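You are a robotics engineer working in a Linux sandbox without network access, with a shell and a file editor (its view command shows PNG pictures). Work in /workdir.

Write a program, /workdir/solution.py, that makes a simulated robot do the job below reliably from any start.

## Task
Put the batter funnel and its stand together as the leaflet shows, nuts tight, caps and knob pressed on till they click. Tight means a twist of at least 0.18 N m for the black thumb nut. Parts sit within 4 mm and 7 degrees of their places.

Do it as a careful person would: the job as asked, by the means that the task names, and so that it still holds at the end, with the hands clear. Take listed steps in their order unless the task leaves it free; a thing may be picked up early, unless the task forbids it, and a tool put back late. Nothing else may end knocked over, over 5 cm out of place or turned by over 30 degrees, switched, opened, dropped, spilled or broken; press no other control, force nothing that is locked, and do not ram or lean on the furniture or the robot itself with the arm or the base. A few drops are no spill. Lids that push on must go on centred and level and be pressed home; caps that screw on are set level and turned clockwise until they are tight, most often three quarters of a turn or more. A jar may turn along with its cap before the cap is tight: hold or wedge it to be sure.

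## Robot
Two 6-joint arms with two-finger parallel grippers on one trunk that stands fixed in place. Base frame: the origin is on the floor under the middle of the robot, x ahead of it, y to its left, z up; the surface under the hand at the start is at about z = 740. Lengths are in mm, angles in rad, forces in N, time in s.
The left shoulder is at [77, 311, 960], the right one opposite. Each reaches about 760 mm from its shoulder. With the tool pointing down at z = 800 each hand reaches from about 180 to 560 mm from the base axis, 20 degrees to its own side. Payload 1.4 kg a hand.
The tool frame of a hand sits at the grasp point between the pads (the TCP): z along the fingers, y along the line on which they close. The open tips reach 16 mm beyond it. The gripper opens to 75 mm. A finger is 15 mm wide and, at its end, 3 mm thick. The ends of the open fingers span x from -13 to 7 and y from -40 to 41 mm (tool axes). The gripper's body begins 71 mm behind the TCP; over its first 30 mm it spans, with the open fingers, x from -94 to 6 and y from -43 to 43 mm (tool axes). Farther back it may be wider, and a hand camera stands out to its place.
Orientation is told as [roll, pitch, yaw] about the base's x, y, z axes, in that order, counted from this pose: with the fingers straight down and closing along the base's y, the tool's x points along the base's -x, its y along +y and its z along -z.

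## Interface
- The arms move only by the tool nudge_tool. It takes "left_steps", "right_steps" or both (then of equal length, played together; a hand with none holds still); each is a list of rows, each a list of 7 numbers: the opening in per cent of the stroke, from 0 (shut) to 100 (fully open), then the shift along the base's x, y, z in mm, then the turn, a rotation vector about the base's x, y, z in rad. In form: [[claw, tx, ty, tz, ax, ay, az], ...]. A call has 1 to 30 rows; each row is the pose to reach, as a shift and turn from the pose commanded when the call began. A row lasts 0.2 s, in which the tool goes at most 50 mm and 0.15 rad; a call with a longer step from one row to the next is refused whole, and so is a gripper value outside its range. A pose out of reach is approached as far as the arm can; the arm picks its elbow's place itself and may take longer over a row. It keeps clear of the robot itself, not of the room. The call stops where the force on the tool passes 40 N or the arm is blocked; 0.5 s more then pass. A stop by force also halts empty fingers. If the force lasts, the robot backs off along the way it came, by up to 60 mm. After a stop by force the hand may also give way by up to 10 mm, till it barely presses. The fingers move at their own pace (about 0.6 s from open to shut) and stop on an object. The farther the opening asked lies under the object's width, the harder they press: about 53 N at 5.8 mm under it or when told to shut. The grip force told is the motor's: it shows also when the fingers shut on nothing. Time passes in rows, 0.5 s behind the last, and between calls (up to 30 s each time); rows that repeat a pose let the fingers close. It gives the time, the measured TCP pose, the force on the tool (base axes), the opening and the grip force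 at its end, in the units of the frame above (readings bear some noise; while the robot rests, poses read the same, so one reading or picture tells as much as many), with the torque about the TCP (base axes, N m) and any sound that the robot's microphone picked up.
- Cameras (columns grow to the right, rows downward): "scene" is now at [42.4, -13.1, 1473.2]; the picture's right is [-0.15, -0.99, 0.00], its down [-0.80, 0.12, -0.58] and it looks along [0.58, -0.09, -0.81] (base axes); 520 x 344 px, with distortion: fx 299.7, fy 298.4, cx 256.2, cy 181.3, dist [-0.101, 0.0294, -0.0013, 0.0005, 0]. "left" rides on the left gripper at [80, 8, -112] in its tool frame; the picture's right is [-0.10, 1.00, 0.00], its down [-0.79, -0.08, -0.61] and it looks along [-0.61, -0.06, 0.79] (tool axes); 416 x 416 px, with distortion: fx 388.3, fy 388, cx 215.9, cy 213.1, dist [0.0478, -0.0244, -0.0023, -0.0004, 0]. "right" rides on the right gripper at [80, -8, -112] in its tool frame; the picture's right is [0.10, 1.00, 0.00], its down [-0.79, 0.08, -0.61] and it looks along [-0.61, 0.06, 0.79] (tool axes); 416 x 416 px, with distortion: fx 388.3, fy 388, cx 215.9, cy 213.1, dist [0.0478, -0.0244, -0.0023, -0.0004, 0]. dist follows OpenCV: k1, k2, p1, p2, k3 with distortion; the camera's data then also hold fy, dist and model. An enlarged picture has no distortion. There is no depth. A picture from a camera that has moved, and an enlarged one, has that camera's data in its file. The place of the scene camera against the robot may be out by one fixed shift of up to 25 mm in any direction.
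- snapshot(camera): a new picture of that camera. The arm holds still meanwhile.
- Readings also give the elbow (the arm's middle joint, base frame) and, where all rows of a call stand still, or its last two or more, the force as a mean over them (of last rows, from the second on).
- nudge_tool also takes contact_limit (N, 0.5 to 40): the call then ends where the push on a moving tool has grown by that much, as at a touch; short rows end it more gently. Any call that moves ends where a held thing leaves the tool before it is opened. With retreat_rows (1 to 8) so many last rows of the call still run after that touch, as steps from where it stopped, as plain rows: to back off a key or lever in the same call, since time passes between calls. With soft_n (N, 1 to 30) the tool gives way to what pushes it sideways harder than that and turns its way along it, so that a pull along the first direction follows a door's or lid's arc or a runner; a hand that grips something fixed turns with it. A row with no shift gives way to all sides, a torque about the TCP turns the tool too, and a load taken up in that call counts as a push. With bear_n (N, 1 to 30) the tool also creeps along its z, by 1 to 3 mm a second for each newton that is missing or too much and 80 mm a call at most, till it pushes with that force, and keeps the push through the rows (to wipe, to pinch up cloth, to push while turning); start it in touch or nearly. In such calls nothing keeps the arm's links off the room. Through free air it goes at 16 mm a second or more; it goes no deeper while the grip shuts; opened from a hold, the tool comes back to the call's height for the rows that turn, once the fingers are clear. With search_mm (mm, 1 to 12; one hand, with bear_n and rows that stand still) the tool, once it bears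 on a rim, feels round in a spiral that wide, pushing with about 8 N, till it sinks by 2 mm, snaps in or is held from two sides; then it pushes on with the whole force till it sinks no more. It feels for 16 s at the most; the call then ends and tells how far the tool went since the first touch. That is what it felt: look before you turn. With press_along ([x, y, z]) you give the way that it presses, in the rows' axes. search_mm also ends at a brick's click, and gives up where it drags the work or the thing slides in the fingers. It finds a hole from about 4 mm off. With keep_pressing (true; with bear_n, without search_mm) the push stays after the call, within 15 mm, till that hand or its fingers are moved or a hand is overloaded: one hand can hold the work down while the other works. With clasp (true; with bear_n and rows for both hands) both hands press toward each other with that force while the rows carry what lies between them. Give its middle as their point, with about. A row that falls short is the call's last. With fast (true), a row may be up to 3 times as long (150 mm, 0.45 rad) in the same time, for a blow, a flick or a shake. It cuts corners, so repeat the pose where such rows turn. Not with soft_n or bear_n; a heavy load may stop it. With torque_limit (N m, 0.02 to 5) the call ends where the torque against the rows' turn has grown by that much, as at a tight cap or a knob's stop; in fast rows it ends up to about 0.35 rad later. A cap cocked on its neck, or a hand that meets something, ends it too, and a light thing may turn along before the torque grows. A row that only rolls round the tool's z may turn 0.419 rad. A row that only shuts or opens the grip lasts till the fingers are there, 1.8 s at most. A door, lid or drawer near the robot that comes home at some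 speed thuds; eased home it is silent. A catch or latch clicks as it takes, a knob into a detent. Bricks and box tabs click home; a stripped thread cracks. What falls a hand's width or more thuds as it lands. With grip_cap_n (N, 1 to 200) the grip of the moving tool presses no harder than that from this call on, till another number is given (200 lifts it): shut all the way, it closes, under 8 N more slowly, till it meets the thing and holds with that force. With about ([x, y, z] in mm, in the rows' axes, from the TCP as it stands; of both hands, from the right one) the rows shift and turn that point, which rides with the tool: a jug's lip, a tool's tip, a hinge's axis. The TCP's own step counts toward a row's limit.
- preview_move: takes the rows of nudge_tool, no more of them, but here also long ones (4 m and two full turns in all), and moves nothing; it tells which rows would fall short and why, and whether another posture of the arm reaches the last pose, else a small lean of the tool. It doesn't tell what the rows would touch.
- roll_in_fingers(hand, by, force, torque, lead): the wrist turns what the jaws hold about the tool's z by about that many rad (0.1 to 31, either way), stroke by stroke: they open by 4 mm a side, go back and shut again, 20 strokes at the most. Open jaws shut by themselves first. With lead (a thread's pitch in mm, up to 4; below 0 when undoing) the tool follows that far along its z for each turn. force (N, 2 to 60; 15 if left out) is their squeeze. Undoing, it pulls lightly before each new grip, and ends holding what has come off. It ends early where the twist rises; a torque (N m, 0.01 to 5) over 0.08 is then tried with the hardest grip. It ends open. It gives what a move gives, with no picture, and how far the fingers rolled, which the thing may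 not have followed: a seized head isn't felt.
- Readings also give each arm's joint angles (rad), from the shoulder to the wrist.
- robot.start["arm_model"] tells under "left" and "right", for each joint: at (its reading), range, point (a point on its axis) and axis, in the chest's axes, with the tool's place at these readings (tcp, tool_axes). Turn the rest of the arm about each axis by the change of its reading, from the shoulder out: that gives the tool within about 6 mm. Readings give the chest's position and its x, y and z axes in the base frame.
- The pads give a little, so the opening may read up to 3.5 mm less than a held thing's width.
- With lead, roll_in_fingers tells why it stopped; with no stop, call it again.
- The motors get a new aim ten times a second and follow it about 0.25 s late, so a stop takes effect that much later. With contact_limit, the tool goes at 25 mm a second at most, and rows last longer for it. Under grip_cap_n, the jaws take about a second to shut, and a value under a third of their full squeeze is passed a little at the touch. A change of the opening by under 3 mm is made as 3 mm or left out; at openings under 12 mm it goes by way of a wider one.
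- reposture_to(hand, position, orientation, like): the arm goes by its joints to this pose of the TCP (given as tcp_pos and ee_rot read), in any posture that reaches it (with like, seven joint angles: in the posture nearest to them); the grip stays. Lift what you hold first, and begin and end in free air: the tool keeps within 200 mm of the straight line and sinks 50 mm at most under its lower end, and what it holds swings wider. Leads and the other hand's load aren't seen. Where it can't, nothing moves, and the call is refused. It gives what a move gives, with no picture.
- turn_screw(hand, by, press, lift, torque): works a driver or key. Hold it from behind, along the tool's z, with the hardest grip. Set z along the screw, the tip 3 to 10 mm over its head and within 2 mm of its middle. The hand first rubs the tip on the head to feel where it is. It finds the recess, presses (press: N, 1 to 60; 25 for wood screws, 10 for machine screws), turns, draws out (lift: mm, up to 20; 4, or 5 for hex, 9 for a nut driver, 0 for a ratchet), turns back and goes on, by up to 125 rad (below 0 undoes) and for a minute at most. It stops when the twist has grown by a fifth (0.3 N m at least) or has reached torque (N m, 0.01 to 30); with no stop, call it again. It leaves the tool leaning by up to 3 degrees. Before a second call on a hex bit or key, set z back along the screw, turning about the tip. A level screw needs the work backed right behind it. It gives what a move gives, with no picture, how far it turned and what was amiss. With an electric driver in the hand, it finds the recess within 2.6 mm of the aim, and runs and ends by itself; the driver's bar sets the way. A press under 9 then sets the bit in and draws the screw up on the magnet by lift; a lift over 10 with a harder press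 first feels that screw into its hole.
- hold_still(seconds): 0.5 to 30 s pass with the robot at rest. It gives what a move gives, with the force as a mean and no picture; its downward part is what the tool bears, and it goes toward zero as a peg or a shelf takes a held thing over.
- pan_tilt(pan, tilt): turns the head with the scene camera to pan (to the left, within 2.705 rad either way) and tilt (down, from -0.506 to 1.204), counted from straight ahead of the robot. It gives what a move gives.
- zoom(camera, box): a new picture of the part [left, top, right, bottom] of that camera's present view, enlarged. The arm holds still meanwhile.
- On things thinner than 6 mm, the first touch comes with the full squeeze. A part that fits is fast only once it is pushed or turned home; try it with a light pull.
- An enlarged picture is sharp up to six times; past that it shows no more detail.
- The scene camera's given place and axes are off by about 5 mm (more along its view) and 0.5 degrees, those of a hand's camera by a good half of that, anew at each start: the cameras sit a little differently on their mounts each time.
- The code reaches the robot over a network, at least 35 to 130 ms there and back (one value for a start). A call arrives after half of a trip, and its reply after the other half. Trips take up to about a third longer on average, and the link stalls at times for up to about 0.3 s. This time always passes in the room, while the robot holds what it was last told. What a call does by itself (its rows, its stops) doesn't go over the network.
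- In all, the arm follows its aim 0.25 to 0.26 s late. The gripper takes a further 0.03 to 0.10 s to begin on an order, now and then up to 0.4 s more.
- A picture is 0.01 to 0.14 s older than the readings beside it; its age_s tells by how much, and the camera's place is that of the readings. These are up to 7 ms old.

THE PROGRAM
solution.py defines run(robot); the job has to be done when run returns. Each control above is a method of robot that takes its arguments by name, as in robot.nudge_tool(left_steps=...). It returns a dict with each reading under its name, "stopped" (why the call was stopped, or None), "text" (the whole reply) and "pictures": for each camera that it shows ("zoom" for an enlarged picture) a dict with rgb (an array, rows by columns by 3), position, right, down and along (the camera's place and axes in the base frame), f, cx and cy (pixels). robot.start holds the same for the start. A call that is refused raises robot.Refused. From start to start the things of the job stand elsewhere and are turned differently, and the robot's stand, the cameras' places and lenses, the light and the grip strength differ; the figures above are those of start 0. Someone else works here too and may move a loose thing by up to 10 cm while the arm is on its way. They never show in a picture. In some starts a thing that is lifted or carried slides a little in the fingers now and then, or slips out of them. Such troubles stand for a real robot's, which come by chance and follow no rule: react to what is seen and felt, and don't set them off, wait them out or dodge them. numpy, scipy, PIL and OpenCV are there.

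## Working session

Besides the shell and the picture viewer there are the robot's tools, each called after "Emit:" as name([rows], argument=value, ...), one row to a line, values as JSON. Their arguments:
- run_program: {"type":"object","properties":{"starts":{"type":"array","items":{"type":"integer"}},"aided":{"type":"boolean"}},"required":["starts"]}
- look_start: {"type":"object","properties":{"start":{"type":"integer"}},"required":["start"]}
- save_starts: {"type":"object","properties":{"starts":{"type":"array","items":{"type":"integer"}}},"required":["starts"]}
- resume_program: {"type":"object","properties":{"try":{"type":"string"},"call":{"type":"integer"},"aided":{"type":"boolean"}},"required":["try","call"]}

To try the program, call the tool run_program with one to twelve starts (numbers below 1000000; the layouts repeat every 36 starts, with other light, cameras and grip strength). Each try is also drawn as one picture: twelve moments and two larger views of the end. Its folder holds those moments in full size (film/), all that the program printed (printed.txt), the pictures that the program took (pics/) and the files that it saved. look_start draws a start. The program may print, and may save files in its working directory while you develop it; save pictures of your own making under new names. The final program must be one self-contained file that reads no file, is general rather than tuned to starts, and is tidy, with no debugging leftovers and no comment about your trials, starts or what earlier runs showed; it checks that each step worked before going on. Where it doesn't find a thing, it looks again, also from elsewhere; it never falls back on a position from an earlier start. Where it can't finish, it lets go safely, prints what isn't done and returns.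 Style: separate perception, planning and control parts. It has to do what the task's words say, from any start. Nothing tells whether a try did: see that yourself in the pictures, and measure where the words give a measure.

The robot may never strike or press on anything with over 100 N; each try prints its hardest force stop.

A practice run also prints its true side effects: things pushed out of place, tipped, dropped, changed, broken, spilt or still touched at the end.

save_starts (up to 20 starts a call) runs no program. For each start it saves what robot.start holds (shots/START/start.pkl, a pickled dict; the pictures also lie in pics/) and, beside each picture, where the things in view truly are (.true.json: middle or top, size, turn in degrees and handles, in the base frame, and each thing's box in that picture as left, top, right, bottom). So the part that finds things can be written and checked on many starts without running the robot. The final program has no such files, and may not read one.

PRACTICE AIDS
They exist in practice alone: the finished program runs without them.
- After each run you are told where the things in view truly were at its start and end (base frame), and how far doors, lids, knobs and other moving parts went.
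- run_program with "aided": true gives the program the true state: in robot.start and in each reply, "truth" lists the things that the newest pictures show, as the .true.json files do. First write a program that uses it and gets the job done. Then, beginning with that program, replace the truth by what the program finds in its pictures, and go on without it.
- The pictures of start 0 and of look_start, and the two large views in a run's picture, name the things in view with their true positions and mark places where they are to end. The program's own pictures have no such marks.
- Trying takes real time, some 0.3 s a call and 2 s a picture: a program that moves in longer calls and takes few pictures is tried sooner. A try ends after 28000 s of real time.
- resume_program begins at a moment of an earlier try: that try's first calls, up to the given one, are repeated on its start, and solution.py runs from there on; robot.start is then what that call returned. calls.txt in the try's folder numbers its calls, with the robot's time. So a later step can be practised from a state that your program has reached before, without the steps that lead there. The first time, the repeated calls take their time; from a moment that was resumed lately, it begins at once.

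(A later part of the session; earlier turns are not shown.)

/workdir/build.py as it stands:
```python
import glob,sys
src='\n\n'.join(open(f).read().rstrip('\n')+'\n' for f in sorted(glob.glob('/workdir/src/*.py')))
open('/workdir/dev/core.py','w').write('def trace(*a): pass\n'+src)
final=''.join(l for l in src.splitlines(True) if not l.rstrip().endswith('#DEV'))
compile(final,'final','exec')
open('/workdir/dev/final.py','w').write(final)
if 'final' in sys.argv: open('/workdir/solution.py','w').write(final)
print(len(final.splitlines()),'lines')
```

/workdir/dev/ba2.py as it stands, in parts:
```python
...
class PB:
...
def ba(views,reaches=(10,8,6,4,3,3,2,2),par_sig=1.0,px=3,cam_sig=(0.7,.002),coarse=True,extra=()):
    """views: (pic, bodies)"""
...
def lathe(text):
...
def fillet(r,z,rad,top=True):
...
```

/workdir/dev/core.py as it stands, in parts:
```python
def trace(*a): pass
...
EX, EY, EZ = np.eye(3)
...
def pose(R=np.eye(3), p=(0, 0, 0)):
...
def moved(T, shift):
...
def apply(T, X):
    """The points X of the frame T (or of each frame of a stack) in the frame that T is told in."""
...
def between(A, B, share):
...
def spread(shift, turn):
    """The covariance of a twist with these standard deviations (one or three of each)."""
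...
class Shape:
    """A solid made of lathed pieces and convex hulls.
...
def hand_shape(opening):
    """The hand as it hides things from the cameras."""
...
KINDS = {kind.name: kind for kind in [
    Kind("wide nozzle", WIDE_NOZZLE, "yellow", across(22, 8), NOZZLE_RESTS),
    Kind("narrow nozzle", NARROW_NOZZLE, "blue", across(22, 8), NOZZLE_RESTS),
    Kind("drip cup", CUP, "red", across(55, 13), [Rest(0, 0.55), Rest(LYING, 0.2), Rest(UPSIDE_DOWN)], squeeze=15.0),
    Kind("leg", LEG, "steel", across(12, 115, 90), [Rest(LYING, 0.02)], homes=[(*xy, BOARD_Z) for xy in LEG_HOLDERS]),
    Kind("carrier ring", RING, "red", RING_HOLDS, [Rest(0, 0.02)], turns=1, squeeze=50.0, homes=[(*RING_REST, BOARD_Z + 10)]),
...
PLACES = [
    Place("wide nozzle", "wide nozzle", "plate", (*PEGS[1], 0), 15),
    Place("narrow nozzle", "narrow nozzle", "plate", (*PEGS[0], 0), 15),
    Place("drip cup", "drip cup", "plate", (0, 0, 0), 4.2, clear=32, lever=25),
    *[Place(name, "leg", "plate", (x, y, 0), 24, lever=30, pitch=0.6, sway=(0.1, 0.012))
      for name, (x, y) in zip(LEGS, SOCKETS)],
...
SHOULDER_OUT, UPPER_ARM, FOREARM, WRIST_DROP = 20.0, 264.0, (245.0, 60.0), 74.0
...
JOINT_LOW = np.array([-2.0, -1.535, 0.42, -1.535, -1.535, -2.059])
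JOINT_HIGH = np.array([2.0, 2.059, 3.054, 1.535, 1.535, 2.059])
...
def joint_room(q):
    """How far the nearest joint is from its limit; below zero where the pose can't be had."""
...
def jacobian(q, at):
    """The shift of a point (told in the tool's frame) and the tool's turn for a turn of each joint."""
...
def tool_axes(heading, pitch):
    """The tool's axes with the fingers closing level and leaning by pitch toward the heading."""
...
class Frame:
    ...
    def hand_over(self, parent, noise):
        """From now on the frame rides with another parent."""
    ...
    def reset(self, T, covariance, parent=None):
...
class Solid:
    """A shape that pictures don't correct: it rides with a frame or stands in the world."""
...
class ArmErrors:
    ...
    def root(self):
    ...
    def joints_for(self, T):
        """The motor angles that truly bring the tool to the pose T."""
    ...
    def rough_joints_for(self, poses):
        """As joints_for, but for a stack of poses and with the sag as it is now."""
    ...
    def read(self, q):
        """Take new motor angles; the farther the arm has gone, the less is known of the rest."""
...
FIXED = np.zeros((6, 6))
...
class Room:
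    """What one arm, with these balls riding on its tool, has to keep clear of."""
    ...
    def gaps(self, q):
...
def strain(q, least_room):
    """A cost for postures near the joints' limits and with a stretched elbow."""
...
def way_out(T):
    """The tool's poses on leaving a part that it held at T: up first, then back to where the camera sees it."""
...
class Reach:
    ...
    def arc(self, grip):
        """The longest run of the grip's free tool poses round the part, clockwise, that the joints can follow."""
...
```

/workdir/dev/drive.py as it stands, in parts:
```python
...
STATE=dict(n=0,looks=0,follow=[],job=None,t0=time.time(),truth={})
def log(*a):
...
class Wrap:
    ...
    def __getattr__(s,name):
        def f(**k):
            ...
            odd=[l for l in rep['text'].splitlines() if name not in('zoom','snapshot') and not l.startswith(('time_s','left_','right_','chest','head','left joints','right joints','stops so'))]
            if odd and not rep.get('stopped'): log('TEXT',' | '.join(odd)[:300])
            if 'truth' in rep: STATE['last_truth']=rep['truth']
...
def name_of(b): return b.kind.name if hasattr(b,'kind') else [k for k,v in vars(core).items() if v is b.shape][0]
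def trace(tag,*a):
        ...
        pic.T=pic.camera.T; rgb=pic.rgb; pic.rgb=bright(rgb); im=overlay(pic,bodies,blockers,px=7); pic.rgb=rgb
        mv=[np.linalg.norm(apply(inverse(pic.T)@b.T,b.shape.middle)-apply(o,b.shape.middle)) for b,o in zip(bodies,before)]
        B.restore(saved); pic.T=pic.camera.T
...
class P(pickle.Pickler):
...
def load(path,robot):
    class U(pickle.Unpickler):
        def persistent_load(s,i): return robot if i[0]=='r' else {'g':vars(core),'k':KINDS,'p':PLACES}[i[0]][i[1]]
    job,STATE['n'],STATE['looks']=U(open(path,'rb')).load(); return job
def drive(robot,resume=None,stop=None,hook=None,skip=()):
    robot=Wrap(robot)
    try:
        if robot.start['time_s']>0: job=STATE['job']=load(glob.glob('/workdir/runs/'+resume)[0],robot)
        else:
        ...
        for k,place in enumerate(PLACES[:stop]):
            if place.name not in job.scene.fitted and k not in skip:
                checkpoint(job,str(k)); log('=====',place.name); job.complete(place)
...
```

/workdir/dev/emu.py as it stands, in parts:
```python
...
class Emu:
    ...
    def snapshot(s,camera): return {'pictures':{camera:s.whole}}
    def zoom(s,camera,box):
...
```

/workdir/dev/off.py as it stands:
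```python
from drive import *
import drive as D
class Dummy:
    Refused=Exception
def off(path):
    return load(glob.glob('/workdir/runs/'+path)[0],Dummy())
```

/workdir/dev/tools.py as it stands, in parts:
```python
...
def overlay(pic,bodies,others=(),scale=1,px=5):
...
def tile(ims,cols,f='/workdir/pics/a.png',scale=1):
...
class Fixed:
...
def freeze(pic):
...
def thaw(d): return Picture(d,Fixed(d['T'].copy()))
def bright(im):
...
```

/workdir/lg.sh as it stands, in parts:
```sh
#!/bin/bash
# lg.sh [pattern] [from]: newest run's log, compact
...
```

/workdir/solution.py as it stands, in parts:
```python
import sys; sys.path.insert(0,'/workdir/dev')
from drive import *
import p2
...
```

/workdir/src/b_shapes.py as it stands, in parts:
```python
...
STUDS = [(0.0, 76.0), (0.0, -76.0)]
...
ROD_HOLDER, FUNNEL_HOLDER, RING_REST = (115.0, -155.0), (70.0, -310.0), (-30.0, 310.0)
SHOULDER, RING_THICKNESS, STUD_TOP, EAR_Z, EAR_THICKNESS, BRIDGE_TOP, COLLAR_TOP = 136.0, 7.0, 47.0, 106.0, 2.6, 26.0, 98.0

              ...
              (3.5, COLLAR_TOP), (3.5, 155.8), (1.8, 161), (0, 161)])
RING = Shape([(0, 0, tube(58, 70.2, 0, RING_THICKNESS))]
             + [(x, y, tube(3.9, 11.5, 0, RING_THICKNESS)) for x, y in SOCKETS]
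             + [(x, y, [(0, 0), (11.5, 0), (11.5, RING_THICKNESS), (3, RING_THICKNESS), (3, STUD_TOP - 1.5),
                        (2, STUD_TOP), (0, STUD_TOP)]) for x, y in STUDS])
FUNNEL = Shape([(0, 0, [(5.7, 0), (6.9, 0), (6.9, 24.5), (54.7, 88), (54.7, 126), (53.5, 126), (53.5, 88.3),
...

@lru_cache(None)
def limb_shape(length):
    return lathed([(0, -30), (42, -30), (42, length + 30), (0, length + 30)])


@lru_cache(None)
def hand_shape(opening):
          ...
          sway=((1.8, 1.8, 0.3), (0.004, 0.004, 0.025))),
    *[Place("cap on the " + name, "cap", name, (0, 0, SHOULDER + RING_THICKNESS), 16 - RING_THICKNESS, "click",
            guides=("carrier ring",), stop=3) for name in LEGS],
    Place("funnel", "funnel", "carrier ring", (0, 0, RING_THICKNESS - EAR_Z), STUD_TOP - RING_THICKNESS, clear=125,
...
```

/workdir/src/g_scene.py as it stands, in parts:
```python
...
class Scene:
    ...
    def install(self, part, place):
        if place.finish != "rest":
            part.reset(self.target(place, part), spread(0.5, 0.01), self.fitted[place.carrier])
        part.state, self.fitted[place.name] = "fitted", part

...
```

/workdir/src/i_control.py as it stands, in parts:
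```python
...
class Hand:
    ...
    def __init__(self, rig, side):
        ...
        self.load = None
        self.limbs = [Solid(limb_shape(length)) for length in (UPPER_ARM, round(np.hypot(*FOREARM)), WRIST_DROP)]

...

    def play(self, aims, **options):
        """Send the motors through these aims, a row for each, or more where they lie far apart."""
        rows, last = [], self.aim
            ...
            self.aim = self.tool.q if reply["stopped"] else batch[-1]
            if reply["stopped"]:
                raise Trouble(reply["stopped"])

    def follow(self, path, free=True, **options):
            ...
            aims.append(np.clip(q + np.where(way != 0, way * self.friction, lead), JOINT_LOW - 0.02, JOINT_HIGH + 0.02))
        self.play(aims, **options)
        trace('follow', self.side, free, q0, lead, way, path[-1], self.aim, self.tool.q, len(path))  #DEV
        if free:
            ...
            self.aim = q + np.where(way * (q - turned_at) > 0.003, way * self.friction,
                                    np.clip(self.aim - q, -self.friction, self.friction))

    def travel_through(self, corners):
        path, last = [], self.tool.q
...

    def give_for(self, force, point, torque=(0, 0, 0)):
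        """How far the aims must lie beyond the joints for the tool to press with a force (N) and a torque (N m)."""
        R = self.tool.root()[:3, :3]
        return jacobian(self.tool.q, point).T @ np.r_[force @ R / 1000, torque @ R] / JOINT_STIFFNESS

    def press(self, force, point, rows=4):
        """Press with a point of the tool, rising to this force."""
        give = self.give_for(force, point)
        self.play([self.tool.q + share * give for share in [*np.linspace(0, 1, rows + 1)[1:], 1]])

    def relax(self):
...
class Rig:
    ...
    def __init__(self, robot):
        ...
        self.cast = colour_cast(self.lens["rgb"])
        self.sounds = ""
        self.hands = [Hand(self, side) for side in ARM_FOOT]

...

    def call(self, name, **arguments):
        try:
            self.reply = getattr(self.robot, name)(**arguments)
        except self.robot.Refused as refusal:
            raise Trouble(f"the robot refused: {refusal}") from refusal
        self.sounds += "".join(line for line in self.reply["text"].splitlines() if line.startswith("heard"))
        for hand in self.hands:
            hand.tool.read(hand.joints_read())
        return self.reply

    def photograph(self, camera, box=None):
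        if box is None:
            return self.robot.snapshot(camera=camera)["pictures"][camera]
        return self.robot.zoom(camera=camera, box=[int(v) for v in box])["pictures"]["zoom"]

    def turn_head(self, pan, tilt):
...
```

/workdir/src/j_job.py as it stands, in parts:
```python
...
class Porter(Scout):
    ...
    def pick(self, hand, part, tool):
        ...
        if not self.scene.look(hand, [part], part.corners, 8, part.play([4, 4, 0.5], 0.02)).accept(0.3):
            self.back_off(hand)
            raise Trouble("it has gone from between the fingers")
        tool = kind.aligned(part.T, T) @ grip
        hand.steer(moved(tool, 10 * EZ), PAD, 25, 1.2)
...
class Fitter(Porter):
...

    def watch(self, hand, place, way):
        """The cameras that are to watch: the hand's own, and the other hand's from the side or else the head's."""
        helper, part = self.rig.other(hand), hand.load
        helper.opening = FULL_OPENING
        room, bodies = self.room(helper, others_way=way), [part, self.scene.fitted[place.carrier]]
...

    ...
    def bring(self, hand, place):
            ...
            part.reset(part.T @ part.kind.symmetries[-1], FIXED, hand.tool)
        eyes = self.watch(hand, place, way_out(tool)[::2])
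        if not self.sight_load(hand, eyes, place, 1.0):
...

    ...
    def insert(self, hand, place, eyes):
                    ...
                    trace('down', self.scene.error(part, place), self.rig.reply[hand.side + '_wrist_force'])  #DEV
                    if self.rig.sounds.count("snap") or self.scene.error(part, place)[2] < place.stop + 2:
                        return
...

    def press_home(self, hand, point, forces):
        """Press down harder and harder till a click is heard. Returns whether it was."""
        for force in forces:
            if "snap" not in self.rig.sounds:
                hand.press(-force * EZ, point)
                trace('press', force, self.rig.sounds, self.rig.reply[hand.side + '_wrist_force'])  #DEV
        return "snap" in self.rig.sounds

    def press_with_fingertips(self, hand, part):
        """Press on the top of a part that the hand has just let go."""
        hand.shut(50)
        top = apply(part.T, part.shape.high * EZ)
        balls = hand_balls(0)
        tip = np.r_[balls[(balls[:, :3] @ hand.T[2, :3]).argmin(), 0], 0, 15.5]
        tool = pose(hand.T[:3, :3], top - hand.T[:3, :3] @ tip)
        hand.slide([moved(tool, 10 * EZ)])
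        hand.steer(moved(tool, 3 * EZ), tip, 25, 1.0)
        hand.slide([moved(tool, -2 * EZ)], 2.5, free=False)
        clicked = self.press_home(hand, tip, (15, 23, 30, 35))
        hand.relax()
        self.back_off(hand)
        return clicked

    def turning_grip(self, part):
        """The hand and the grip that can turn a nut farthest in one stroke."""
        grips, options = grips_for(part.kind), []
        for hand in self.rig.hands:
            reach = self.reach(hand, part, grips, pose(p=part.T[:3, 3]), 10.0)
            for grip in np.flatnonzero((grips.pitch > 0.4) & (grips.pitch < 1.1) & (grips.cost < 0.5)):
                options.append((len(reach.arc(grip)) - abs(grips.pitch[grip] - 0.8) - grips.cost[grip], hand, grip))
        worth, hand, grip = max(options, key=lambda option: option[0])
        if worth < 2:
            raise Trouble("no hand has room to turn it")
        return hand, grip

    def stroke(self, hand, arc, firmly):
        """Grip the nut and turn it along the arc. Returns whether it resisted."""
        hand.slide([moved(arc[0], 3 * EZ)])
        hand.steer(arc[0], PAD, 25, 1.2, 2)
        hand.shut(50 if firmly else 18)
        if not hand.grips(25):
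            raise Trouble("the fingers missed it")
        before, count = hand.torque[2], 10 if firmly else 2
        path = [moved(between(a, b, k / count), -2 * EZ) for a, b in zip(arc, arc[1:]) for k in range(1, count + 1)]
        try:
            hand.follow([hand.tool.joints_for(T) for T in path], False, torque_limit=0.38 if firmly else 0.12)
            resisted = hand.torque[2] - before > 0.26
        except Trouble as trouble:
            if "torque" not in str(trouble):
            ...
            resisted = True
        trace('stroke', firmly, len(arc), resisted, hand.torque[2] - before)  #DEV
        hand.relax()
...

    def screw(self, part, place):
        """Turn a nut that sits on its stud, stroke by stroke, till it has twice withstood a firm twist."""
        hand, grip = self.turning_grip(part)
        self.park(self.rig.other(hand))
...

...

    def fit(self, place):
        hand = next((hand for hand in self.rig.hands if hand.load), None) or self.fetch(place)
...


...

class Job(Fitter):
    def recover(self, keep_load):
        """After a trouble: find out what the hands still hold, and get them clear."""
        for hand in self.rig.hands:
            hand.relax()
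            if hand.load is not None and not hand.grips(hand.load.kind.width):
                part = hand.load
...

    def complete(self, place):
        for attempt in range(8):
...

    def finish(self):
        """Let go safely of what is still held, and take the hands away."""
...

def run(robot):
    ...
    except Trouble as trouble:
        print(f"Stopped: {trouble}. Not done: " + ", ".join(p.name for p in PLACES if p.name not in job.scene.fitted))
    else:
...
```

```bash
cd /workdir && ./lg.sh '*' 1 330 | grep -v STOPPED
```

```text
/workdir/runs/024_start11
[310 276s] 24 N up 5 hold 15 down 0 20 stopped in row 20 (right hand): the arm was blocked (hand on something outside); the commanded pose is now the measured one 5.0 [-2.4, -0.7, 0.4] [142.1 -57.6 754. ]
[314 282s] 24 N up 5 hold 2 down 1 12 ok 2.9 [3.4, 0.4, 1.7] [138.4 -59.3 753.2]
[318 287s] 32 N up 7 hold 2 down 1 16 stopped in row 9 (right hand): the arm was blocked (hand on something outside); the commanded pose is now the measured one 2.2 [-6.9, -2.3, 3.6] [141.  -57.4 752.1]
[322 292s] 50 N up 10 hold 2 down 1 22 stopped in row 8 (right hand): the arm was blocked (hand on something outside); the commanded pose is now the measured one 2.1 [-8.9, -2.1, 3.6] [140.3 -59.3 751.4]
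[326 297s] bear 15 2.1000000000000227 [-4.6, -1.8, 8.0] [151.8 -57.9 751.2] None
[327 298s] after [-4.1, -1.7, 7.3] [153.2 -57.6 751.3]
[328 298s] stopped in row 1 (right hand): the force on the to
[328 298s] aim check [154.6 -56.1 753.8]
[331 303s] bear 25 2.2000000000000455 [-10.2, -3.2, 13.3] [160.7 -55.5 750.3] None
[332 304s] after [-4.0, -1.8, 6.9] [166.6 -54.  745.2]
[333 304s] stopped in row 1 (right hand): the force on the to
[333 304s] aim check [169.9 -52.3 749.6]
[338 315s] 24 N up 3 hold 15 down 0 18 ok 4.1 [1.3, -0.7, 21.0] [  54.5 -126.9  747.7]
[342 321s] 24 N up 3 hold 2 down 1 8 ok 2.2 [-3.7, -1.6, 2.1] [  64.5 -124.   753.2]
[346 327s] 32 N up 4 hold 2 down 1 10 ok 2.7 [2.6, 0.2, -0.9] [  67.6 -120.1  758.3]
[350 332s] 50 N up 6 hold 2 down 1 14 stopped in row 7 (right hand): the arm was blocked (hand on something outside); the commanded pose is now the measured one 1.8 [-3.9, -2.4, 1.4] [  62.  -122.5  752.5]
[354 337s] bear 15 2.2000000000000455 [-7.6, -0.6, 13.5] [  49.6 -127.9  750.9] None
[355 338s] after [-7.3, -1.1, 13.5] [  49.6 -127.9  750.8]
[356 339s] stopped in row 1 (right hand): the force on the to
[356 339s] aim check [  46.8 -128.1  753.4]
[359 343s] bear 25 2.1999999999999886 [-5.9, -2.0, 18.3] [  59.8 -124.   750.6] None
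[360 344s] after [-6.8, -2.6, 17.7] [  59.8 -124.   750.7]
[361 345s] stopped in row 1 (right hand): the force on the to
[361 345s] aim check [  57.7 -123.9  753.4]
```

```bash
cd /workdir
cd dev && cat > t13.py <<'E'
from off import *
from t12 import *
ims=[]
for ck,film in (('021_start11/ck/0305_end.pkl',None),):
    job=off(ck)
import glob
print(glob.glob('/workdir/runs/022_start11/film/*'))
E
python3 t13.py; cd ..; python3 lk.py 022_start11 146-153,182,183,213,218 375
```

```text
['/workdir/runs/022_start11/film/11_558s.png', '/workdir/runs/022_start11/film/02_59s.png', '/workdir/runs/022_start11/film/08_281s.png', '/workdir/runs/022_start11/film/09_353s.png', '/workdir/runs/022_start11/film/06_176s.png', '/workdir/runs/022_start11/film/03_84s.png', '/workdir/runs/022_start11/film/00_0s.png', '/workdir/runs/022_start11/film/10_464s.png', '/workdir/runs/022_start11/film/05_132s.png', '/workdir/runs/022_start11/film/01_25s.png', '/workdir/runs/022_start11/film/07_225s.png', '/workdir/runs/022_start11/film/04_106s.png']
```

View /workdir/pics/a.png

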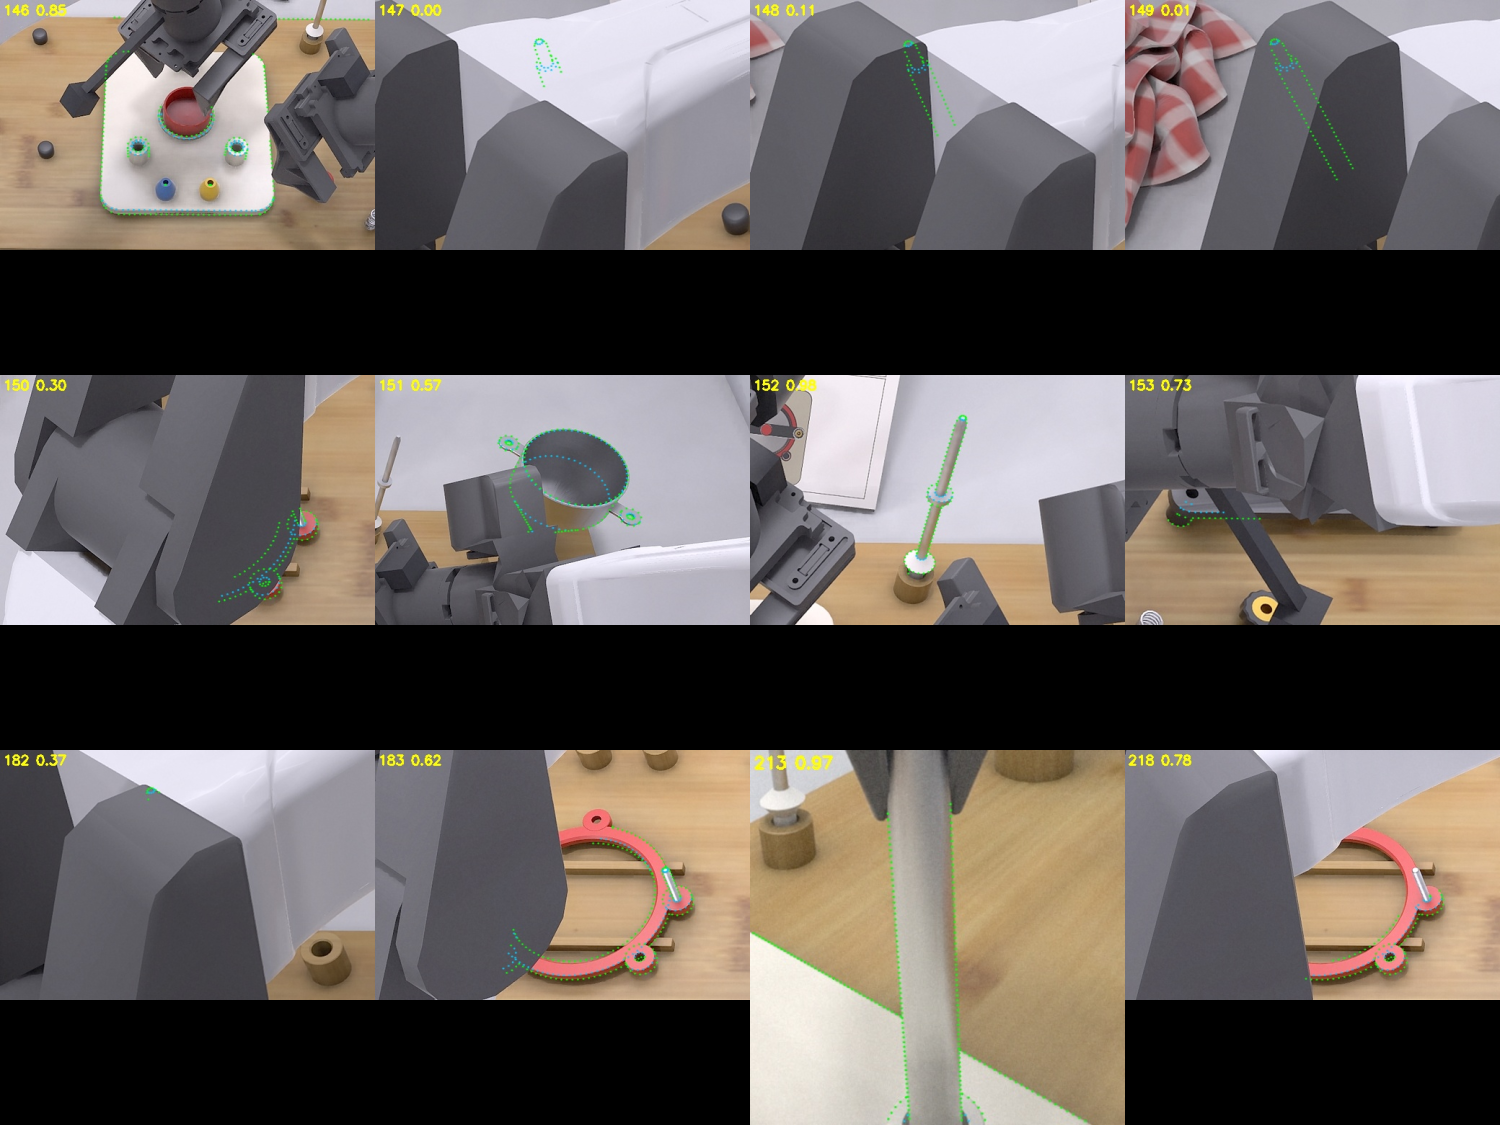

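```bash
cd /workdir && python3 - <<'E'
import re
def sub(f,a,b,n=1):
    s=open('src/'+f).read(); assert s.count(a)>=1,(f,a); open('src/'+f,'w').write(s.replace(a,b) if n==0 else s.replace(a,b,n))
B='b_shapes.py'
sub(B,"136.0, 7.0, 47.0, 106.0","136.0, 6.6, 47.0, 106.0")
sub(B,"""RING = Shape([(0, 0, tube(58, 70.2, 0, RING_THICKNESS))]
             + [(x, y, tube(3.9, 11.5, 0, RING_THICKNESS)) for x, y in SOCKETS]
             + [(x, y, [(0, 0), (11.5, 0), (11.5, RING_THICKNESS), (3, RING_THICKNESS), (3, STUD_TOP - 1.5),
                        (2, STUD_TOP), (0, STUD_TOP)]) for x, y in STUDS])""",
"""RING = Shape([(0, 0, [(58.3, 0), (70.1, 0), (70.1, 6.25), (60.4, 6.25), (58.3, 4.3), (58.3, 0)])]
             + [(x, y, tube(4.0, 11.4, 0, RING_THICKNESS)) for x, y in SOCKETS]
             + [(x, y, [(0, 0), (11.4, 0), (11.4, RING_THICKNESS), (2.85, RING_THICKNESS), (2.85, STUD_TOP - 1.5),
                        (2, STUD_TOP), (0, STUD_TOP)]) for x, y in STUDS])""")
sub(B,"""@lru_cache(None)
def limb_shape(length):
    return lathed([(0, -30), (42, -30), (42, length + 30), (0, length + 30)])


""","""LIMBS = [lathed([(0, -30), (50, -30), (50, 110), (80, 150), (80, 335), (0, 335)]),
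         lathed([(0, -30), (58, -30), (58, 290), (0, 290)]), lathed([(0, -45), (60, -45), (95, 30), (95, 100), (0, 100)])]


""")
sub(B,"""    *[Place("cap on the " + name, "cap", name, (0, 0, SHOULDER + RING_THICKNESS), 16 - RING_THICKNESS, "click",
            guides=("carrier ring",), stop=3) for name in LEGS],""",
"""    *[Place("cap on the " + name, "cap", "carrier ring", (x, y, RING_THICKNESS), 16 - RING_THICKNESS, "click",
            pitch=0.3, stop=2) for name, (x, y) in zip(LEGS, SOCKETS)],""")
I='i_control.py'
sub(I,"[Solid(limb_shape(length)) for length in (UPPER_ARM, round(np.hypot(*FOREARM)), WRIST_DROP)]","[Solid(shape) for shape in LIMBS]")
sub(I,"""    def press(self, force, point, rows=4):
        \"\"\"Press with a point of the tool, rising to this force.\"\"\"
        give = self.give_for(force, point)
        self.play([self.tool.q + share * give for share in [*np.linspace(0, 1, rows + 1)[1:], 1]])
""","""    def press(self, force, point):
        \"\"\"Press with a point of the tool, rising to this force and easing off again. The arm may count as blocked.\"\"\"
        q = self.tool.q
        pressed = np.clip(q + self.give_for(force, point), JOINT_LOW, JOINT_HIGH)
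        self.play([(q + pressed) / 2, pressed, pressed, pressed, q], expected="blocked")
""")
sub(I,"""    def play(self, aims, **options):
        \"\"\"Send the motors through these aims, a row for each, or more where they lie far apart.\"\"\"""",
"""    def play(self, aims, expected=None, **options):
        \"\"\"Send the motors through these aims, a row for each, or more where they lie far apart.

        Returns whether they were stopped for the expected reason; any other stop is a trouble.
        \"\"\"""")
sub(I,"""            if reply["stopped"]:
                raise Trouble(reply["stopped"])
""","""            if reply["stopped"] and expected and expected in reply["stopped"]:
                return True
            if reply["stopped"]:
                raise Trouble(reply["stopped"])
        return False
""")
sub(I,"        self.play(aims, **options)\n","        stopped = self.play(aims, **options)\n")
sub(I,"""                                    np.clip(self.aim - q, -self.friction, self.friction))
""","""                                    np.clip(self.aim - q, -self.friction, self.friction))
        return stopped
""")
sub(I,"""    def call(self, name, **arguments):
        try:
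            self.reply = getattr(self.robot, name)(**arguments)
        except self.robot.Refused as refusal:
            raise Trouble(f"the robot refused: {refusal}") from refusal
        self.sounds += "".join(line for line in self.reply["text"].splitlines() if line.startswith("heard"))
        for hand in self.hands:
            hand.tool.read(hand.joints_read())
        return self.reply

    def photograph(self, camera, box=None):
        if box is None:
            return self.robot.snapshot(camera=camera)["pictures"][camera]
        return self.robot.zoom(camera=camera, box=[int(v) for v in box])["pictures"]["zoom"]
""","""    def ask(self, name, **arguments):
        try:
            reply = getattr(self.robot, name)(**arguments)
        except self.robot.Refused as refusal:
            raise Trouble(f"the robot refused: {refusal}") from refusal
        self.clicked |= any(line.startswith("heard") and ("snap" in line or "click" in line)
                            for line in reply["text"].splitlines())
        return reply

    def call(self, name, **arguments):
        self.reply = self.ask(name, **arguments)
        for hand in self.hands:
            hand.tool.read(hand.joints_read())
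        return self.reply

    def photograph(self, camera, box=None):
        if box is None:
            return self.ask("snapshot", camera=camera)["pictures"][camera]
        return self.ask("zoom", camera=camera, box=[int(v) for v in box])["pictures"]["zoom"]
""")
sub(I,'        self.sounds = ""\n','        self.clicked = False\n')
J='j_job.py'
sub(J,'''                    if self.rig.sounds.count("snap") or self.scene''','''                    if self.rig.clicked or self.scene''')
s=open('src/'+J).read()
a=s.index("    def press_home("); b=s.index("    def turning_grip(")
s=s[:a]+'''    def press_home(self, hand, point, forces):
        """Press down harder and harder till a click is heard."""
        for force in forces:
            if not self.rig.clicked:
                hand.press(-force * EZ, point)
                trace('press', force, self.rig.clicked, self.rig.reply[hand.side + '_wrist_force'])  #DEV

    def pressing_pose(self, part):
        """The hand, its pose and its point for pressing with shut fingertips on a part's top."""
        top, options = apply(part.T, part.shape.high * EZ), []
        heading, pitch = (a.ravel() for a in np.meshgrid(np.arange(18) * np.pi / 9, np.arange(0.1, 1.1, 0.1)))
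        R, tip = tool_axes(heading, pitch), np.array([FINGER_BACK - 1, 0, 16])
        tools = pose(R, top - R @ tip)
        for hand in self.rig.hands:
            q = hand.tool.rough_joints_for(way_out(tools)[[0, -1]])
            room = Room(hand.tool, hand_balls(0), self.scene.obstacles(part))
            options += [(strain(q[:, k], 0.1).mean() + 8 * np.abs(hand.give_for(EZ, tip, q[0, k])).max() * 20, hand, tools[k])
                        for k in np.flatnonzero(joint_room(q).min(0) > 0.1) if room.gaps(q[:, k]).min() > 5]
        if not options:
            raise Trouble("no hand has room to press on it")
        return *min(options, key=lambda option: option[0])[1:], tip

    def click(self, place):
        """If the part hasn't clicked yet, press on it with shut fingertips."""
        if self.rig.clicked:
            return
        part = self.scene.fitted[place.name]
        hand, tool, tip = self.pressing_pose(part)
        hand.opening, grip = 30.0, pose(p=-part.T[:3, 3]) @ tool
        self.go(hand, hand.tool.joints_for(way_out(tool)[-1]), [tool])
        self.verify(self.watch(hand, part, place, [tool]), part, place, place.stop)
        tool = pose(p=part.T[:3, 3]) @ grip
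        hand.shut(50)
        hand.slide([moved(tool, 10 * EZ)])
        hand.steer(moved(tool, 3 * EZ), tip, 25, 1.0)
        hand.slide([moved(tool, -2 * EZ)], 2.5, free=False)
        self.press_home(hand, tip, (24, 33))
        self.back_off(hand)
        if not self.rig.clicked:
            raise Trouble("it doesn't click")

'''+s[b:]
a=s.index("        before, count = hand.torque[2]"); b=s.index("        trace('stroke'")
s=s[:a]+'''        before, count = hand.torque[2], 10 if firmly else 2
        path = [hand.tool.joints_for(moved(between(a, b, k / count), -2 * EZ))
                for a, b in zip(arc, arc[1:]) for k in range(1, count + 1)]
        stopped = hand.follow(path, False, expected="torque", torque_limit=0.38 if firmly else 0.12)
        resisted = stopped or hand.torque[2] - before > 0.26
'''+s[b:]
s=s.replace('''    def screw(self, part, place):
        """Turn a nut that sits on its stud, stroke by stroke, till it has twice withstood a firm twist."""
        hand, grip''','''    def screw(self, place):
        """Turn a nut that sits on its stud, stroke by stroke, till it has twice withstood a firm twist."""
        part = self.scene.fitted[place.name]
        hand, grip''')
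s=s.replace('''                self.back_off(hand)
                return hand
        raise Trouble("it doesn't get tight")''','''                self.back_off(hand)
                return self.verify([hand, self.rig], part, place, 0.5)
        raise Trouble("it doesn't get tight")''')
a=s.index("    def fit(self, place):"); b=s.index("# ====",a)
s=s[:a]+'''    def seat(self, place):
        """Bring a part to its place and let it go there. One that has clicked on is never lifted again."""
        hand = next((hand for hand in self.rig.hands if hand.load), None) or self.fetch(place)
        part, eyes = hand.load, []
        if not self.rig.clicked:
            eyes = self.bring(hand, place)
            self.insert(hand, place, eyes)
        if place.finish == "click":
            self.press_home(hand, apply(part.value, part.shape.middle), (16, 24))
        self.let_go(hand)
        part.hand_over(self.scene.fitted[place.carrier], FIXED)
        if not self.rig.clicked:
            self.verify(eyes, part, place, place.stop)
        self.scene.install(part, place)


'''+s[b:]
s=s.replace('''    def watch(self, hand, place, way):''','''    def watch(self, hand, part, place, way):''').replace('''        helper, part = self.rig.other(hand), hand.load
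''','''        helper = self.rig.other(hand)
''').replace("self.watch(hand, place, way_out(tool)[::2])","self.watch(hand, part, place, way_out(tool)[::2])")
a=s.index("    def complete(self, place):"); b=s.index("    def finish(self):")
s=s[:a]+'''    def persist(self, step, place):
        """Try a step till it works."""
        for attempt in range(8):
            try:
                if attempt:
                    self.recover(keep_load=attempt % 2 == 1 or self.rig.clicked)
                return step(place)
            except Trouble as trouble:
                print(f"{place.name}: {trouble}")
                trace('TROUBLE', place.name, trouble)  #DEV
        raise Trouble(f"the {place.name} can't be fitted")

    def complete(self, place):
        self.rig.clicked = False
        for step in {"rest": [self.seat], "click": [self.seat, self.click], "screw": [self.seat, self.screw]}[place.finish]:
            self.persist(step, place)
        self.done.append(place)

'''+s[b:]
s=s.replace('''class Job(Fitter):
''','''class Job(Fitter):
    def __init__(self, robot):
        super().__init__(robot)
        self.done = []

''').replace("if p.name not in job.scene.fitted))","if p not in job.done))")
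s=s.replace('''        """Press down harder and harder till a click is heard."""
''','''        """Press down harder and harder till a click is heard."""
''')
s=s.replace('''    def seat(self, place):
        """Bring a part to its place and let it go there. One that has clicked on is never lifted again."""
        hand = next((hand for hand in self.rig.hands if hand.load), None) or self.fetch(place)
        part, eyes = hand.load, []
        if not self.rig.clicked:
''','''    def seat(self, place):
        """Bring a part to its place and let it go there. One that has clicked on is never lifted again."""
        hand = next((hand for hand in self.rig.hands if hand.load), None)
        if hand is None:
            hand, self.rig.clicked = self.fetch(place), False
        part, eyes = hand.load, []
        if not self.rig.clicked:
''')
open('src/'+J,'w').write(s)
sub(I,'''    def give_for(self, force, point, torque=(0, 0, 0)):
        """How far the aims must lie beyond the joints for the tool to press with a force (N) and a torque (N m)."""
        R = self.tool.root()[:3, :3]
        return jacobian(self.tool.q, point).T @ np.r_[force @ R / 1000, torque @ R] / JOINT_STIFFNESS
''','''    def give_for(self, force, point, q):
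        """How far the aims must lie beyond the joint angles q for a point of the tool to press with a force (N)."""
        return jacobian(q, point)[:3].T @ (force @ self.tool.root()[:3, :3] / 1000) / JOINT_STIFFNESS
''')
sub(I,"self.give_for(force, point), JOINT_LOW","self.give_for(force, point, q), JOINT_LOW")
sub(J,"8 * np.abs(hand.give_for(EZ, tip, q[0, k])).max() * 20","160 * np.abs(hand.give_for(EZ, tip, q[0, k])).max()")
G='g_scene.py'
sub(G,'''        if place.finish != "rest":
            part.reset(self.target(place, part), spread(0.5, 0.01), self.fitted[place.carrier])
''','''        if self.rig.clicked:
            part.reset(self.target(place, part), spread(0.5, 0.01), self.fitted[place.carrier])
''')
E
grep -n "clicked" src/*.py; python3 build.py
```

```text
src/g_scene.py:104:        if self.rig.clicked:
src/i_control.py:223:        self.clicked = False
src/i_control.py:237:        self.clicked |= any(line.startswith("heard") and ("snap" in line or "click" in line)
src/j_job.py:316:                    if self.rig.clicked or self.scene.error(part, place)[2] < place.stop + 2:
src/j_job.py:324:            if not self.rig.clicked:
src/j_job.py:326:                trace('press', force, self.rig.clicked, self.rig.reply[hand.side + '_wrist_force'])  #DEV
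src/j_job.py:344:        """If the part hasn't clicked yet, press on it with shut fingertips."""
src/j_job.py:345:        if self.rig.clicked:
src/j_job.py:359:        if not self.rig.clicked:
src/j_job.py:432:        """Bring a part to its place and let it go there. One that has clicked on is never lifted again."""
src/j_job.py:435:            hand, self.rig.clicked = self.fetch(place), False
src/j_job.py:437:        if not self.rig.clicked:
src/j_job.py:444:        if not self.rig.clicked:
src/j_job.py:475:                    self.recover(keep_load=attempt % 2 == 1 or self.rig.clicked)
src/j_job.py:483:        self.rig.clicked = False
2641 lines
```

```bash
cd /workdir && python3 - <<'E'
s=open('dev/drive.py').read()
s=s.replace("""        mv=[np.linalg""","""        if side: pickle.dump((dict(freeze(pic),rgb=cv2.imencode('.png',pic.rgb)[1]),[(name_of(b),b.T) for b in bodies],[(name_of(b),b.T) for b in blockers if hasattr(b,'kind') and b not in bodies],[(h.T,round(h.width)) for h in STATE['job'].rig.hands]),open(f'looks/{k:03d}.fit','wb'))
        mv=[np.linalg""")
s=s.replace("""U(open(path,'rb')).load(); return job""","""U(open(path,'rb')).load()
    if not hasattr(job,'done'):
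        job.done=[p for p in PLACES if p.name in job.scene.fitted]; job.rig.clicked=False
        for h in job.rig.hands: h.limbs=[Solid(s) for s in LIMBS]
    return job""")
s=s.replace("if place.name not in job.scene.fitted and k not in skip","if place not in job.done and k not in skip")
s=s.replace("if odd and not rep.get('stopped'): log(","odd=[l for l in odd if 'stopped' not in l]\n            if odd: log(")
open('dev/drive.py','w').write(s)
E
cat > solution.py <<'E'
import sys; sys.path.insert(0,'/workdir/dev')
from drive import *
def run(robot): drive(robot,resume='021_start11/ck/0305_end.pkl')
E
df -h /workdir | tail -1; du -sh runs
```

```text
/dev/vda        252G  2.5G   79G   3% /
861M	runs
```

Emit:
resume_program(try="021_start11", call=305)

```text
start 11: the program ran to its end; ended at 536 s after 344 calls; force stops 0; side effects: none; picture: runs/025_start11/film.png
truly, at the start (base frame, mm): stand leg middle [610.0, 297.0, 828.0], turned -90.0 degrees; stand leg middle [610.0, 239.0, 828.0], turned -90.0 degrees; drip cup middle [507.0, 147.0, 763.0], turned -10.0 degrees; narrow nozzle middle [491.0, -222.0, 763.0], turned -136.0 degrees; wide nozzle middle [337.0, -171.0, 763.0], turned -114.0 degrees; carrier ring middle [463.0, 280.0, 785.0], turned -90.0 degrees; steel batter funnel middle [595.0, -381.0, 815.0], turned -134.0 degrees; valve rod middle [600.0, -185.0, 832.0], turned -90.0 degrees; valve spring middle [356.0, -229.0, 765.0], turned -94.0 degrees; valve bridge middle [440.0, -340.0, 765.0], turned -90.0 degrees; leg cap middle [298.0, -9.0, 747.0], turned -8.0 degrees; leg cap middle [444.0, 129.0, 759.0], turned -5.0 degrees; leg cap middle [607.0, 149.0, 759.0], turned 76.0 degrees; black thumb nut middle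 [370.0, -300.0, 759.0], turned -90.0 degrees; black thumb nut middle [335.0, -436.0, 759.0], turned -42.0 degrees; valve knob middle [401.0, -177.0, 763.0], turned 118.0 degrees
truly, at the end (base frame, mm): stand leg middle [432.0, -84.0, 842.0], turned -134.0 degrees; stand leg middle [561.0, -30.0, 842.0], turned -120.0 degrees; stand leg middle [431.0, 24.0, 842.0], turned -119.0 degrees; drip cup middle [485.0, -31.0, 777.0], turned -58.0 degrees; narrow nozzle middle [387.0, -6.0, 777.0], turned -93.0 degrees; wide nozzle middle [387.0, -54.0, 777.0], turned -128.0 degrees; carrier ring middle [494.0, -30.0, 925.0], turned -90.0 degrees; steel batter funnel middle [595.0, -381.0, 815.0], turned -134.0 degrees; valve rod middle [600.0, -185.0, 832.0], turned -90.0 degrees; valve spring middle [356.0, -229.0, 765.0], turned -94.0 degrees; valve bridge middle [440.0, -340.0, 765.0], turned -90.0 degrees; leg cap middle [298.0, -9.0, 747.0], turned -8.0 degrees; leg cap middle [561.0, -30.0, 916.0], turned -37.0 degrees; leg cap middle [431.0, 24.0, 916.0], turned 61.0 degrees; black thumb nut middle [370.0, -300.0, 759.0], turned -90.0 degrees; black thumb nut middle [335.0, -436.0, 759.0], turned -42.0 degrees
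cap on the right leg: no hand can bring it to its place
cap on the right leg: no hand can bring it to its place
cap on the right leg: no hand can bring it to its place
cap on the right leg: no hand can bring it to its place
cap on the right leg: no hand can bring it to its place
cap on the right leg: no hand can bring it to its place
cap on the right leg: no hand can bring it to its place
cap on the right leg: no hand can bring it to its place
failed
```

```bash
cd /workdir && ./lg.sh | grep -v "steer\| head " | awk '/===== carrier/{p=1} p' | head -230
```

```text
[452 383s] ===== carrier ring
[457 383s] plan carrier ring left 7.1 20.0 True
[459 389s] ident 207 l carrier ring OK [-19.6 311.9 786.5] [ing 0 e0.91 c0.86 g0.12 m5653]
[461 391s] look 208 l 0.74 s2.8 carrier ring:0.74/577/1.3
[469 398s] grip 11.6 54.6
[471 399s] look 209 l 0.88 s1.4 carrier ring:0.88/570/3.1
[474 405s] look 210 l 0.88 s0.5 carrier ring:0.88/569/0.1 PLATE:0.94/82/0.2 leg:0.00/0/0.2 leg:0.00/0/0.2 leg:0.00/10/0.6
[475 405s] look 211 r 0.88 s3.6 carrier ring:0.85/758/1.6 PLATE:1.00/50/1.5 leg:0.93/87/1.3 leg:0.97/95/1.6 leg:0.94/85/1.8
[480 409s] look 212 l 0.89 s3.2 carrier ring:0.89/569/0.0 PLATE:0.96/80/1.0 leg:0.00/0/0.9 leg:0.00/0/0.9 leg:0.47/15/0.9
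[481 409s] look 213 r 0.89 s3.5 carrier ring:0.86/771/1.0 PLATE:0.98/80/0.3 leg:0.97/89/0.4 leg:0.95/74/0.3 leg:0.95/91/0.2
[487 414s] entered [ 1.7 -0.5 10.7  0. ]
[489 415s] look 214 l 0.87 s3.1 carrier ring:0.85/557/0.4 PLATE:0.97/96/1.0 leg:0.00/0/1.0 leg:0.96/28/0.8 leg:0.82/17/1.2
[490 415s] look 215 r 0.89 s3.9 carrier ring:0.86/745/1.2 PLATE:0.99/116/0.3 leg:0.93/88/0.3 leg:0.90/62/0.5 leg:0.99/77/0.8
[490 415s] down [ 0.3 -0.3  1.4  0. ] [3.6, -4.0, 1.0]
[494 419s] look 216 l 0.89 s2.9 carrier ring:0.88/505/1.9 PLATE:0.94/86/1.0 leg:0.00/0/1.0 leg:0.00/0/0.9 leg:0.86/50/0.8
[495 419s] look 217 r 0.89 s2.9 carrier ring:0.87/842/0.4 PLATE:0.98/116/0.1 leg:0.92/88/0.3 leg:0.86/74/0.2 leg:0.93/76/0.4
[495 419s] verify carrier ring [0.3 0.3 0.7 0. ]
[495 419s] CHECKPOINT 7 real 222 cpu 12
[495 419s] ===== cap on the far leg
[502 419s] plan cap right 9.0 41.0 True
[505 431s] ident 225 r cap OK [-38.4 158.7 759.6] [cap 0 e0.93 c0.98 g4.67 m2412] [cap 89 e0.56 c0.98 g4.47 m2000]
[509 435s] look 226 r 0.78 s3.0 cap:0.78/201/1.8
[515 440s] grip 16.7 55.7
[517 441s] look 227 r 0.73 s0.9 cap:0.73/111/2.0
[520 450s] look 228 r 0.95 s2.1 cap:1.00/73/1.7 carrier ring:0.94/735/2.9
[521 450s] look 229 l 0.85 s3.8 cap:0.83/58/5.5 carrier ring:0.85/651/2.4
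[523 452s] jolt 0.64 1.0
[523 452s] look 230 r 0.93 s4.4 cap:1.00/71/5.1 carrier ring:0.93/742/2.2
[524 452s] look 231 l 0.87 s5.4 cap:0.97/60/4.6 carrier ring:0.86/641/1.6
[529 456s] entered [1.9 1.1 6.8 0. ]
[532 458s] jolt 0.63 1.0
[532 458s] look 232 r 0.95 s2.7 cap:1.00/75/4.0 carrier ring:0.95/742/1.2
[533 458s] look 233 l 0.89 s2.7 cap:0.86/59/4.7 carrier ring:0.89/660/0.6
[539 464s] entered [1.4 1.  2.9 0. ]
[541 465s] look 234 r 0.94 s2.6 cap:0.74/86/0.3 carrier ring:0.96/778/1.9
[542 465s] look 235 l 0.82 s6.4 cap:0.73/71/1.7 carrier ring:0.83/741/2.9
[542 465s] down [ 0.4 -0.1  2.1  0. ] [-1.7, -0.5, 1.6]
[543 465s] TEXT heard: snap
[543 467s] press 16 True [4.1, 3.0, 2.1]
[546 471s] CHECKPOINT 8 real 289 cpu 16
[546 471s] ===== cap on the left leg
[552 471s] plan cap left 8.3 20.0 True
[554 474s] ident 242 l cap OK [124.  178.7 758.4] [cap 2 e0.94 c0.98 g5.05 m2617] [cap 180 e0.59 c0.98 g4.64 m2088]
[561 481s] jolt 0.65 0.97
[561 481s] look 243 l 0.97 s2.2 cap:0.97/192/6.8
[569 488s] grip 17.0 54.2
[571 489s] look 244 l 0.98 s1.1 cap:0.98/124/1.4
[575 501s] look 245 l 0.89 s2.9 cap:0.96/78/0.1 carrier ring:0.88/914/3.9
[576 501s] jolt 0.4 0.8
[576 501s] look 246 r 0.87 s2.8 cap:0.80/51/6.7 carrier ring:0.87/776/2.3
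[580 504s] look 247 l 0.84 s1.4 cap:0.72/92/0.4 carrier ring:0.86/568/0.2
[581 504s] look 248 r 0.87 s1.5 cap:0.75/59/0.5 carrier ring:0.88/715/0.2
[587 510s] entered [-1.1 -0.3  0.9  0. ]
[589 511s] look 249 l 0.82 s3.0 cap:0.80/111/0.5 carrier ring:0.83/285/1.6
[590 511s] jolt 0.59 0.9
[590 511s] look 250 r 0.91 s3.2 cap:0.90/68/1.1 carrier ring:0.91/670/0.9
[590 511s] down [-0.5  0.3  2.5  0. ] [-5.3, 3.2, -1.3]
[591 513s] press 16 False [0.3, 0.5, 1.1]
[592 513s] TEXT heard: snap
[592 515s] press 24 True [3.2, -1.0, 0.9]
[595 519s] CHECKPOINT 9 real 366 cpu 19
[595 519s] ===== cap on the right leg
[600 519s] TROUBLE cap on the right leg no hand can bring it to its place
[607 521s] TROUBLE cap on the right leg no hand can bring it to its place
[614 524s] TROUBLE cap on the right leg no hand can bring it to its place
[621 526s] TROUBLE cap on the right leg no hand can bring it to its place
[628 528s] TROUBLE cap on the right leg no hand can bring it to its place
[635 531s] TROUBLE cap on the right leg no hand can bring it to its place
[642 533s] TROUBLE cap on the right leg no hand can bring it to its place
[649 535s] TROUBLE cap on the right leg no hand can bring it to its place
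[649 535s] Traceback (most recent call last):
core.Trouble: the cap on the right leg can't be fitted
```

```bash
cd /workdir/dev && cat > refit.py <<'E'
from tools import *
import ba2, glob
from ba2 import PB, lathe, show
def fitfile(run,k):
    d,bodies,others,hands=pickle.load(open(glob.glob(f'/workdir/runs/{run}/looks/{k:03d}.fit')[0],'rb'))
    d['rgb']=cv2.imdecode(d['rgb'],1); return thaw(d),bodies,others,hands
def shape_of(n): return KINDS[n].shape if n in KINDS else vars(core)[n]
import core
def refit(groups,models,size=375,cols=4,**o):
    """groups: (run,[ids]); models: name -> (fn,par)"""
    V=[];X=[]
    for run,ids in groups:
        bs=None
        for k in ids[::-1]:
            pic,bodies,others,hands=fitfile(run,k)
            if bs is None:
                bs=[PB(*models[n],T.copy(),(1.5,.03)) if n in models else PB(lambda p,n=n:shape_of(n),{},T.copy(),(.7,.004)) for n,T in bodies]
            pic.extra=[Fixed(T,hand_shape(w)) for T,w in hands]+[Fixed(T,shape_of(n)) for n,T in others]
            V.append((pic,bs))
    ve=ba2.visible_edges; ba2.visible_edges=lambda pic,b,others,px: ve(pic,b,list(others)+pic.extra,px)
    ba2.ba(V,**{**dict(reaches=(8,6,5,4,3,3,2,2,2),cam_sig=(.5,.002),coarse=False),**o}); ba2.visible_edges=ve
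    ims=[]
    for p,bs in V:
        rgb=p.rgb; p.rgb=bright(rgb); a=overlay(p,bs,p.extra,px=9); p.rgb=rgb
        ims.append(cv2.resize(np.ascontiguousarray(a[::-1,::-1]),(size,size),interpolation=cv2.INTER_AREA))
    tile(ims,cols)
E
cat > t14.py <<'E'
from refit import *
R='025_start11'
cap=(lathe("[(0,11),(3.6,11),(3.6,1.3),(4.9,0),(r-c,0),(r,c)]+fillet(r,h,f)+[(0,h)]"),dict(r=9.,h=14.,f=3.,c=.3))
refit([(R,[226]),(R,[228,229]),(R,[230,231]),(R,[234,235]),(R,[243]),(R,[245,246]),(R,[249,250])],{'cap':cap})
E
python3 t14.py | grep "'r'"
```

```text
   {'r': 8.88, 'h': 13.66, 'f': 3.57, 'c': 0.04} [-39.8 158.6 753.8]
```

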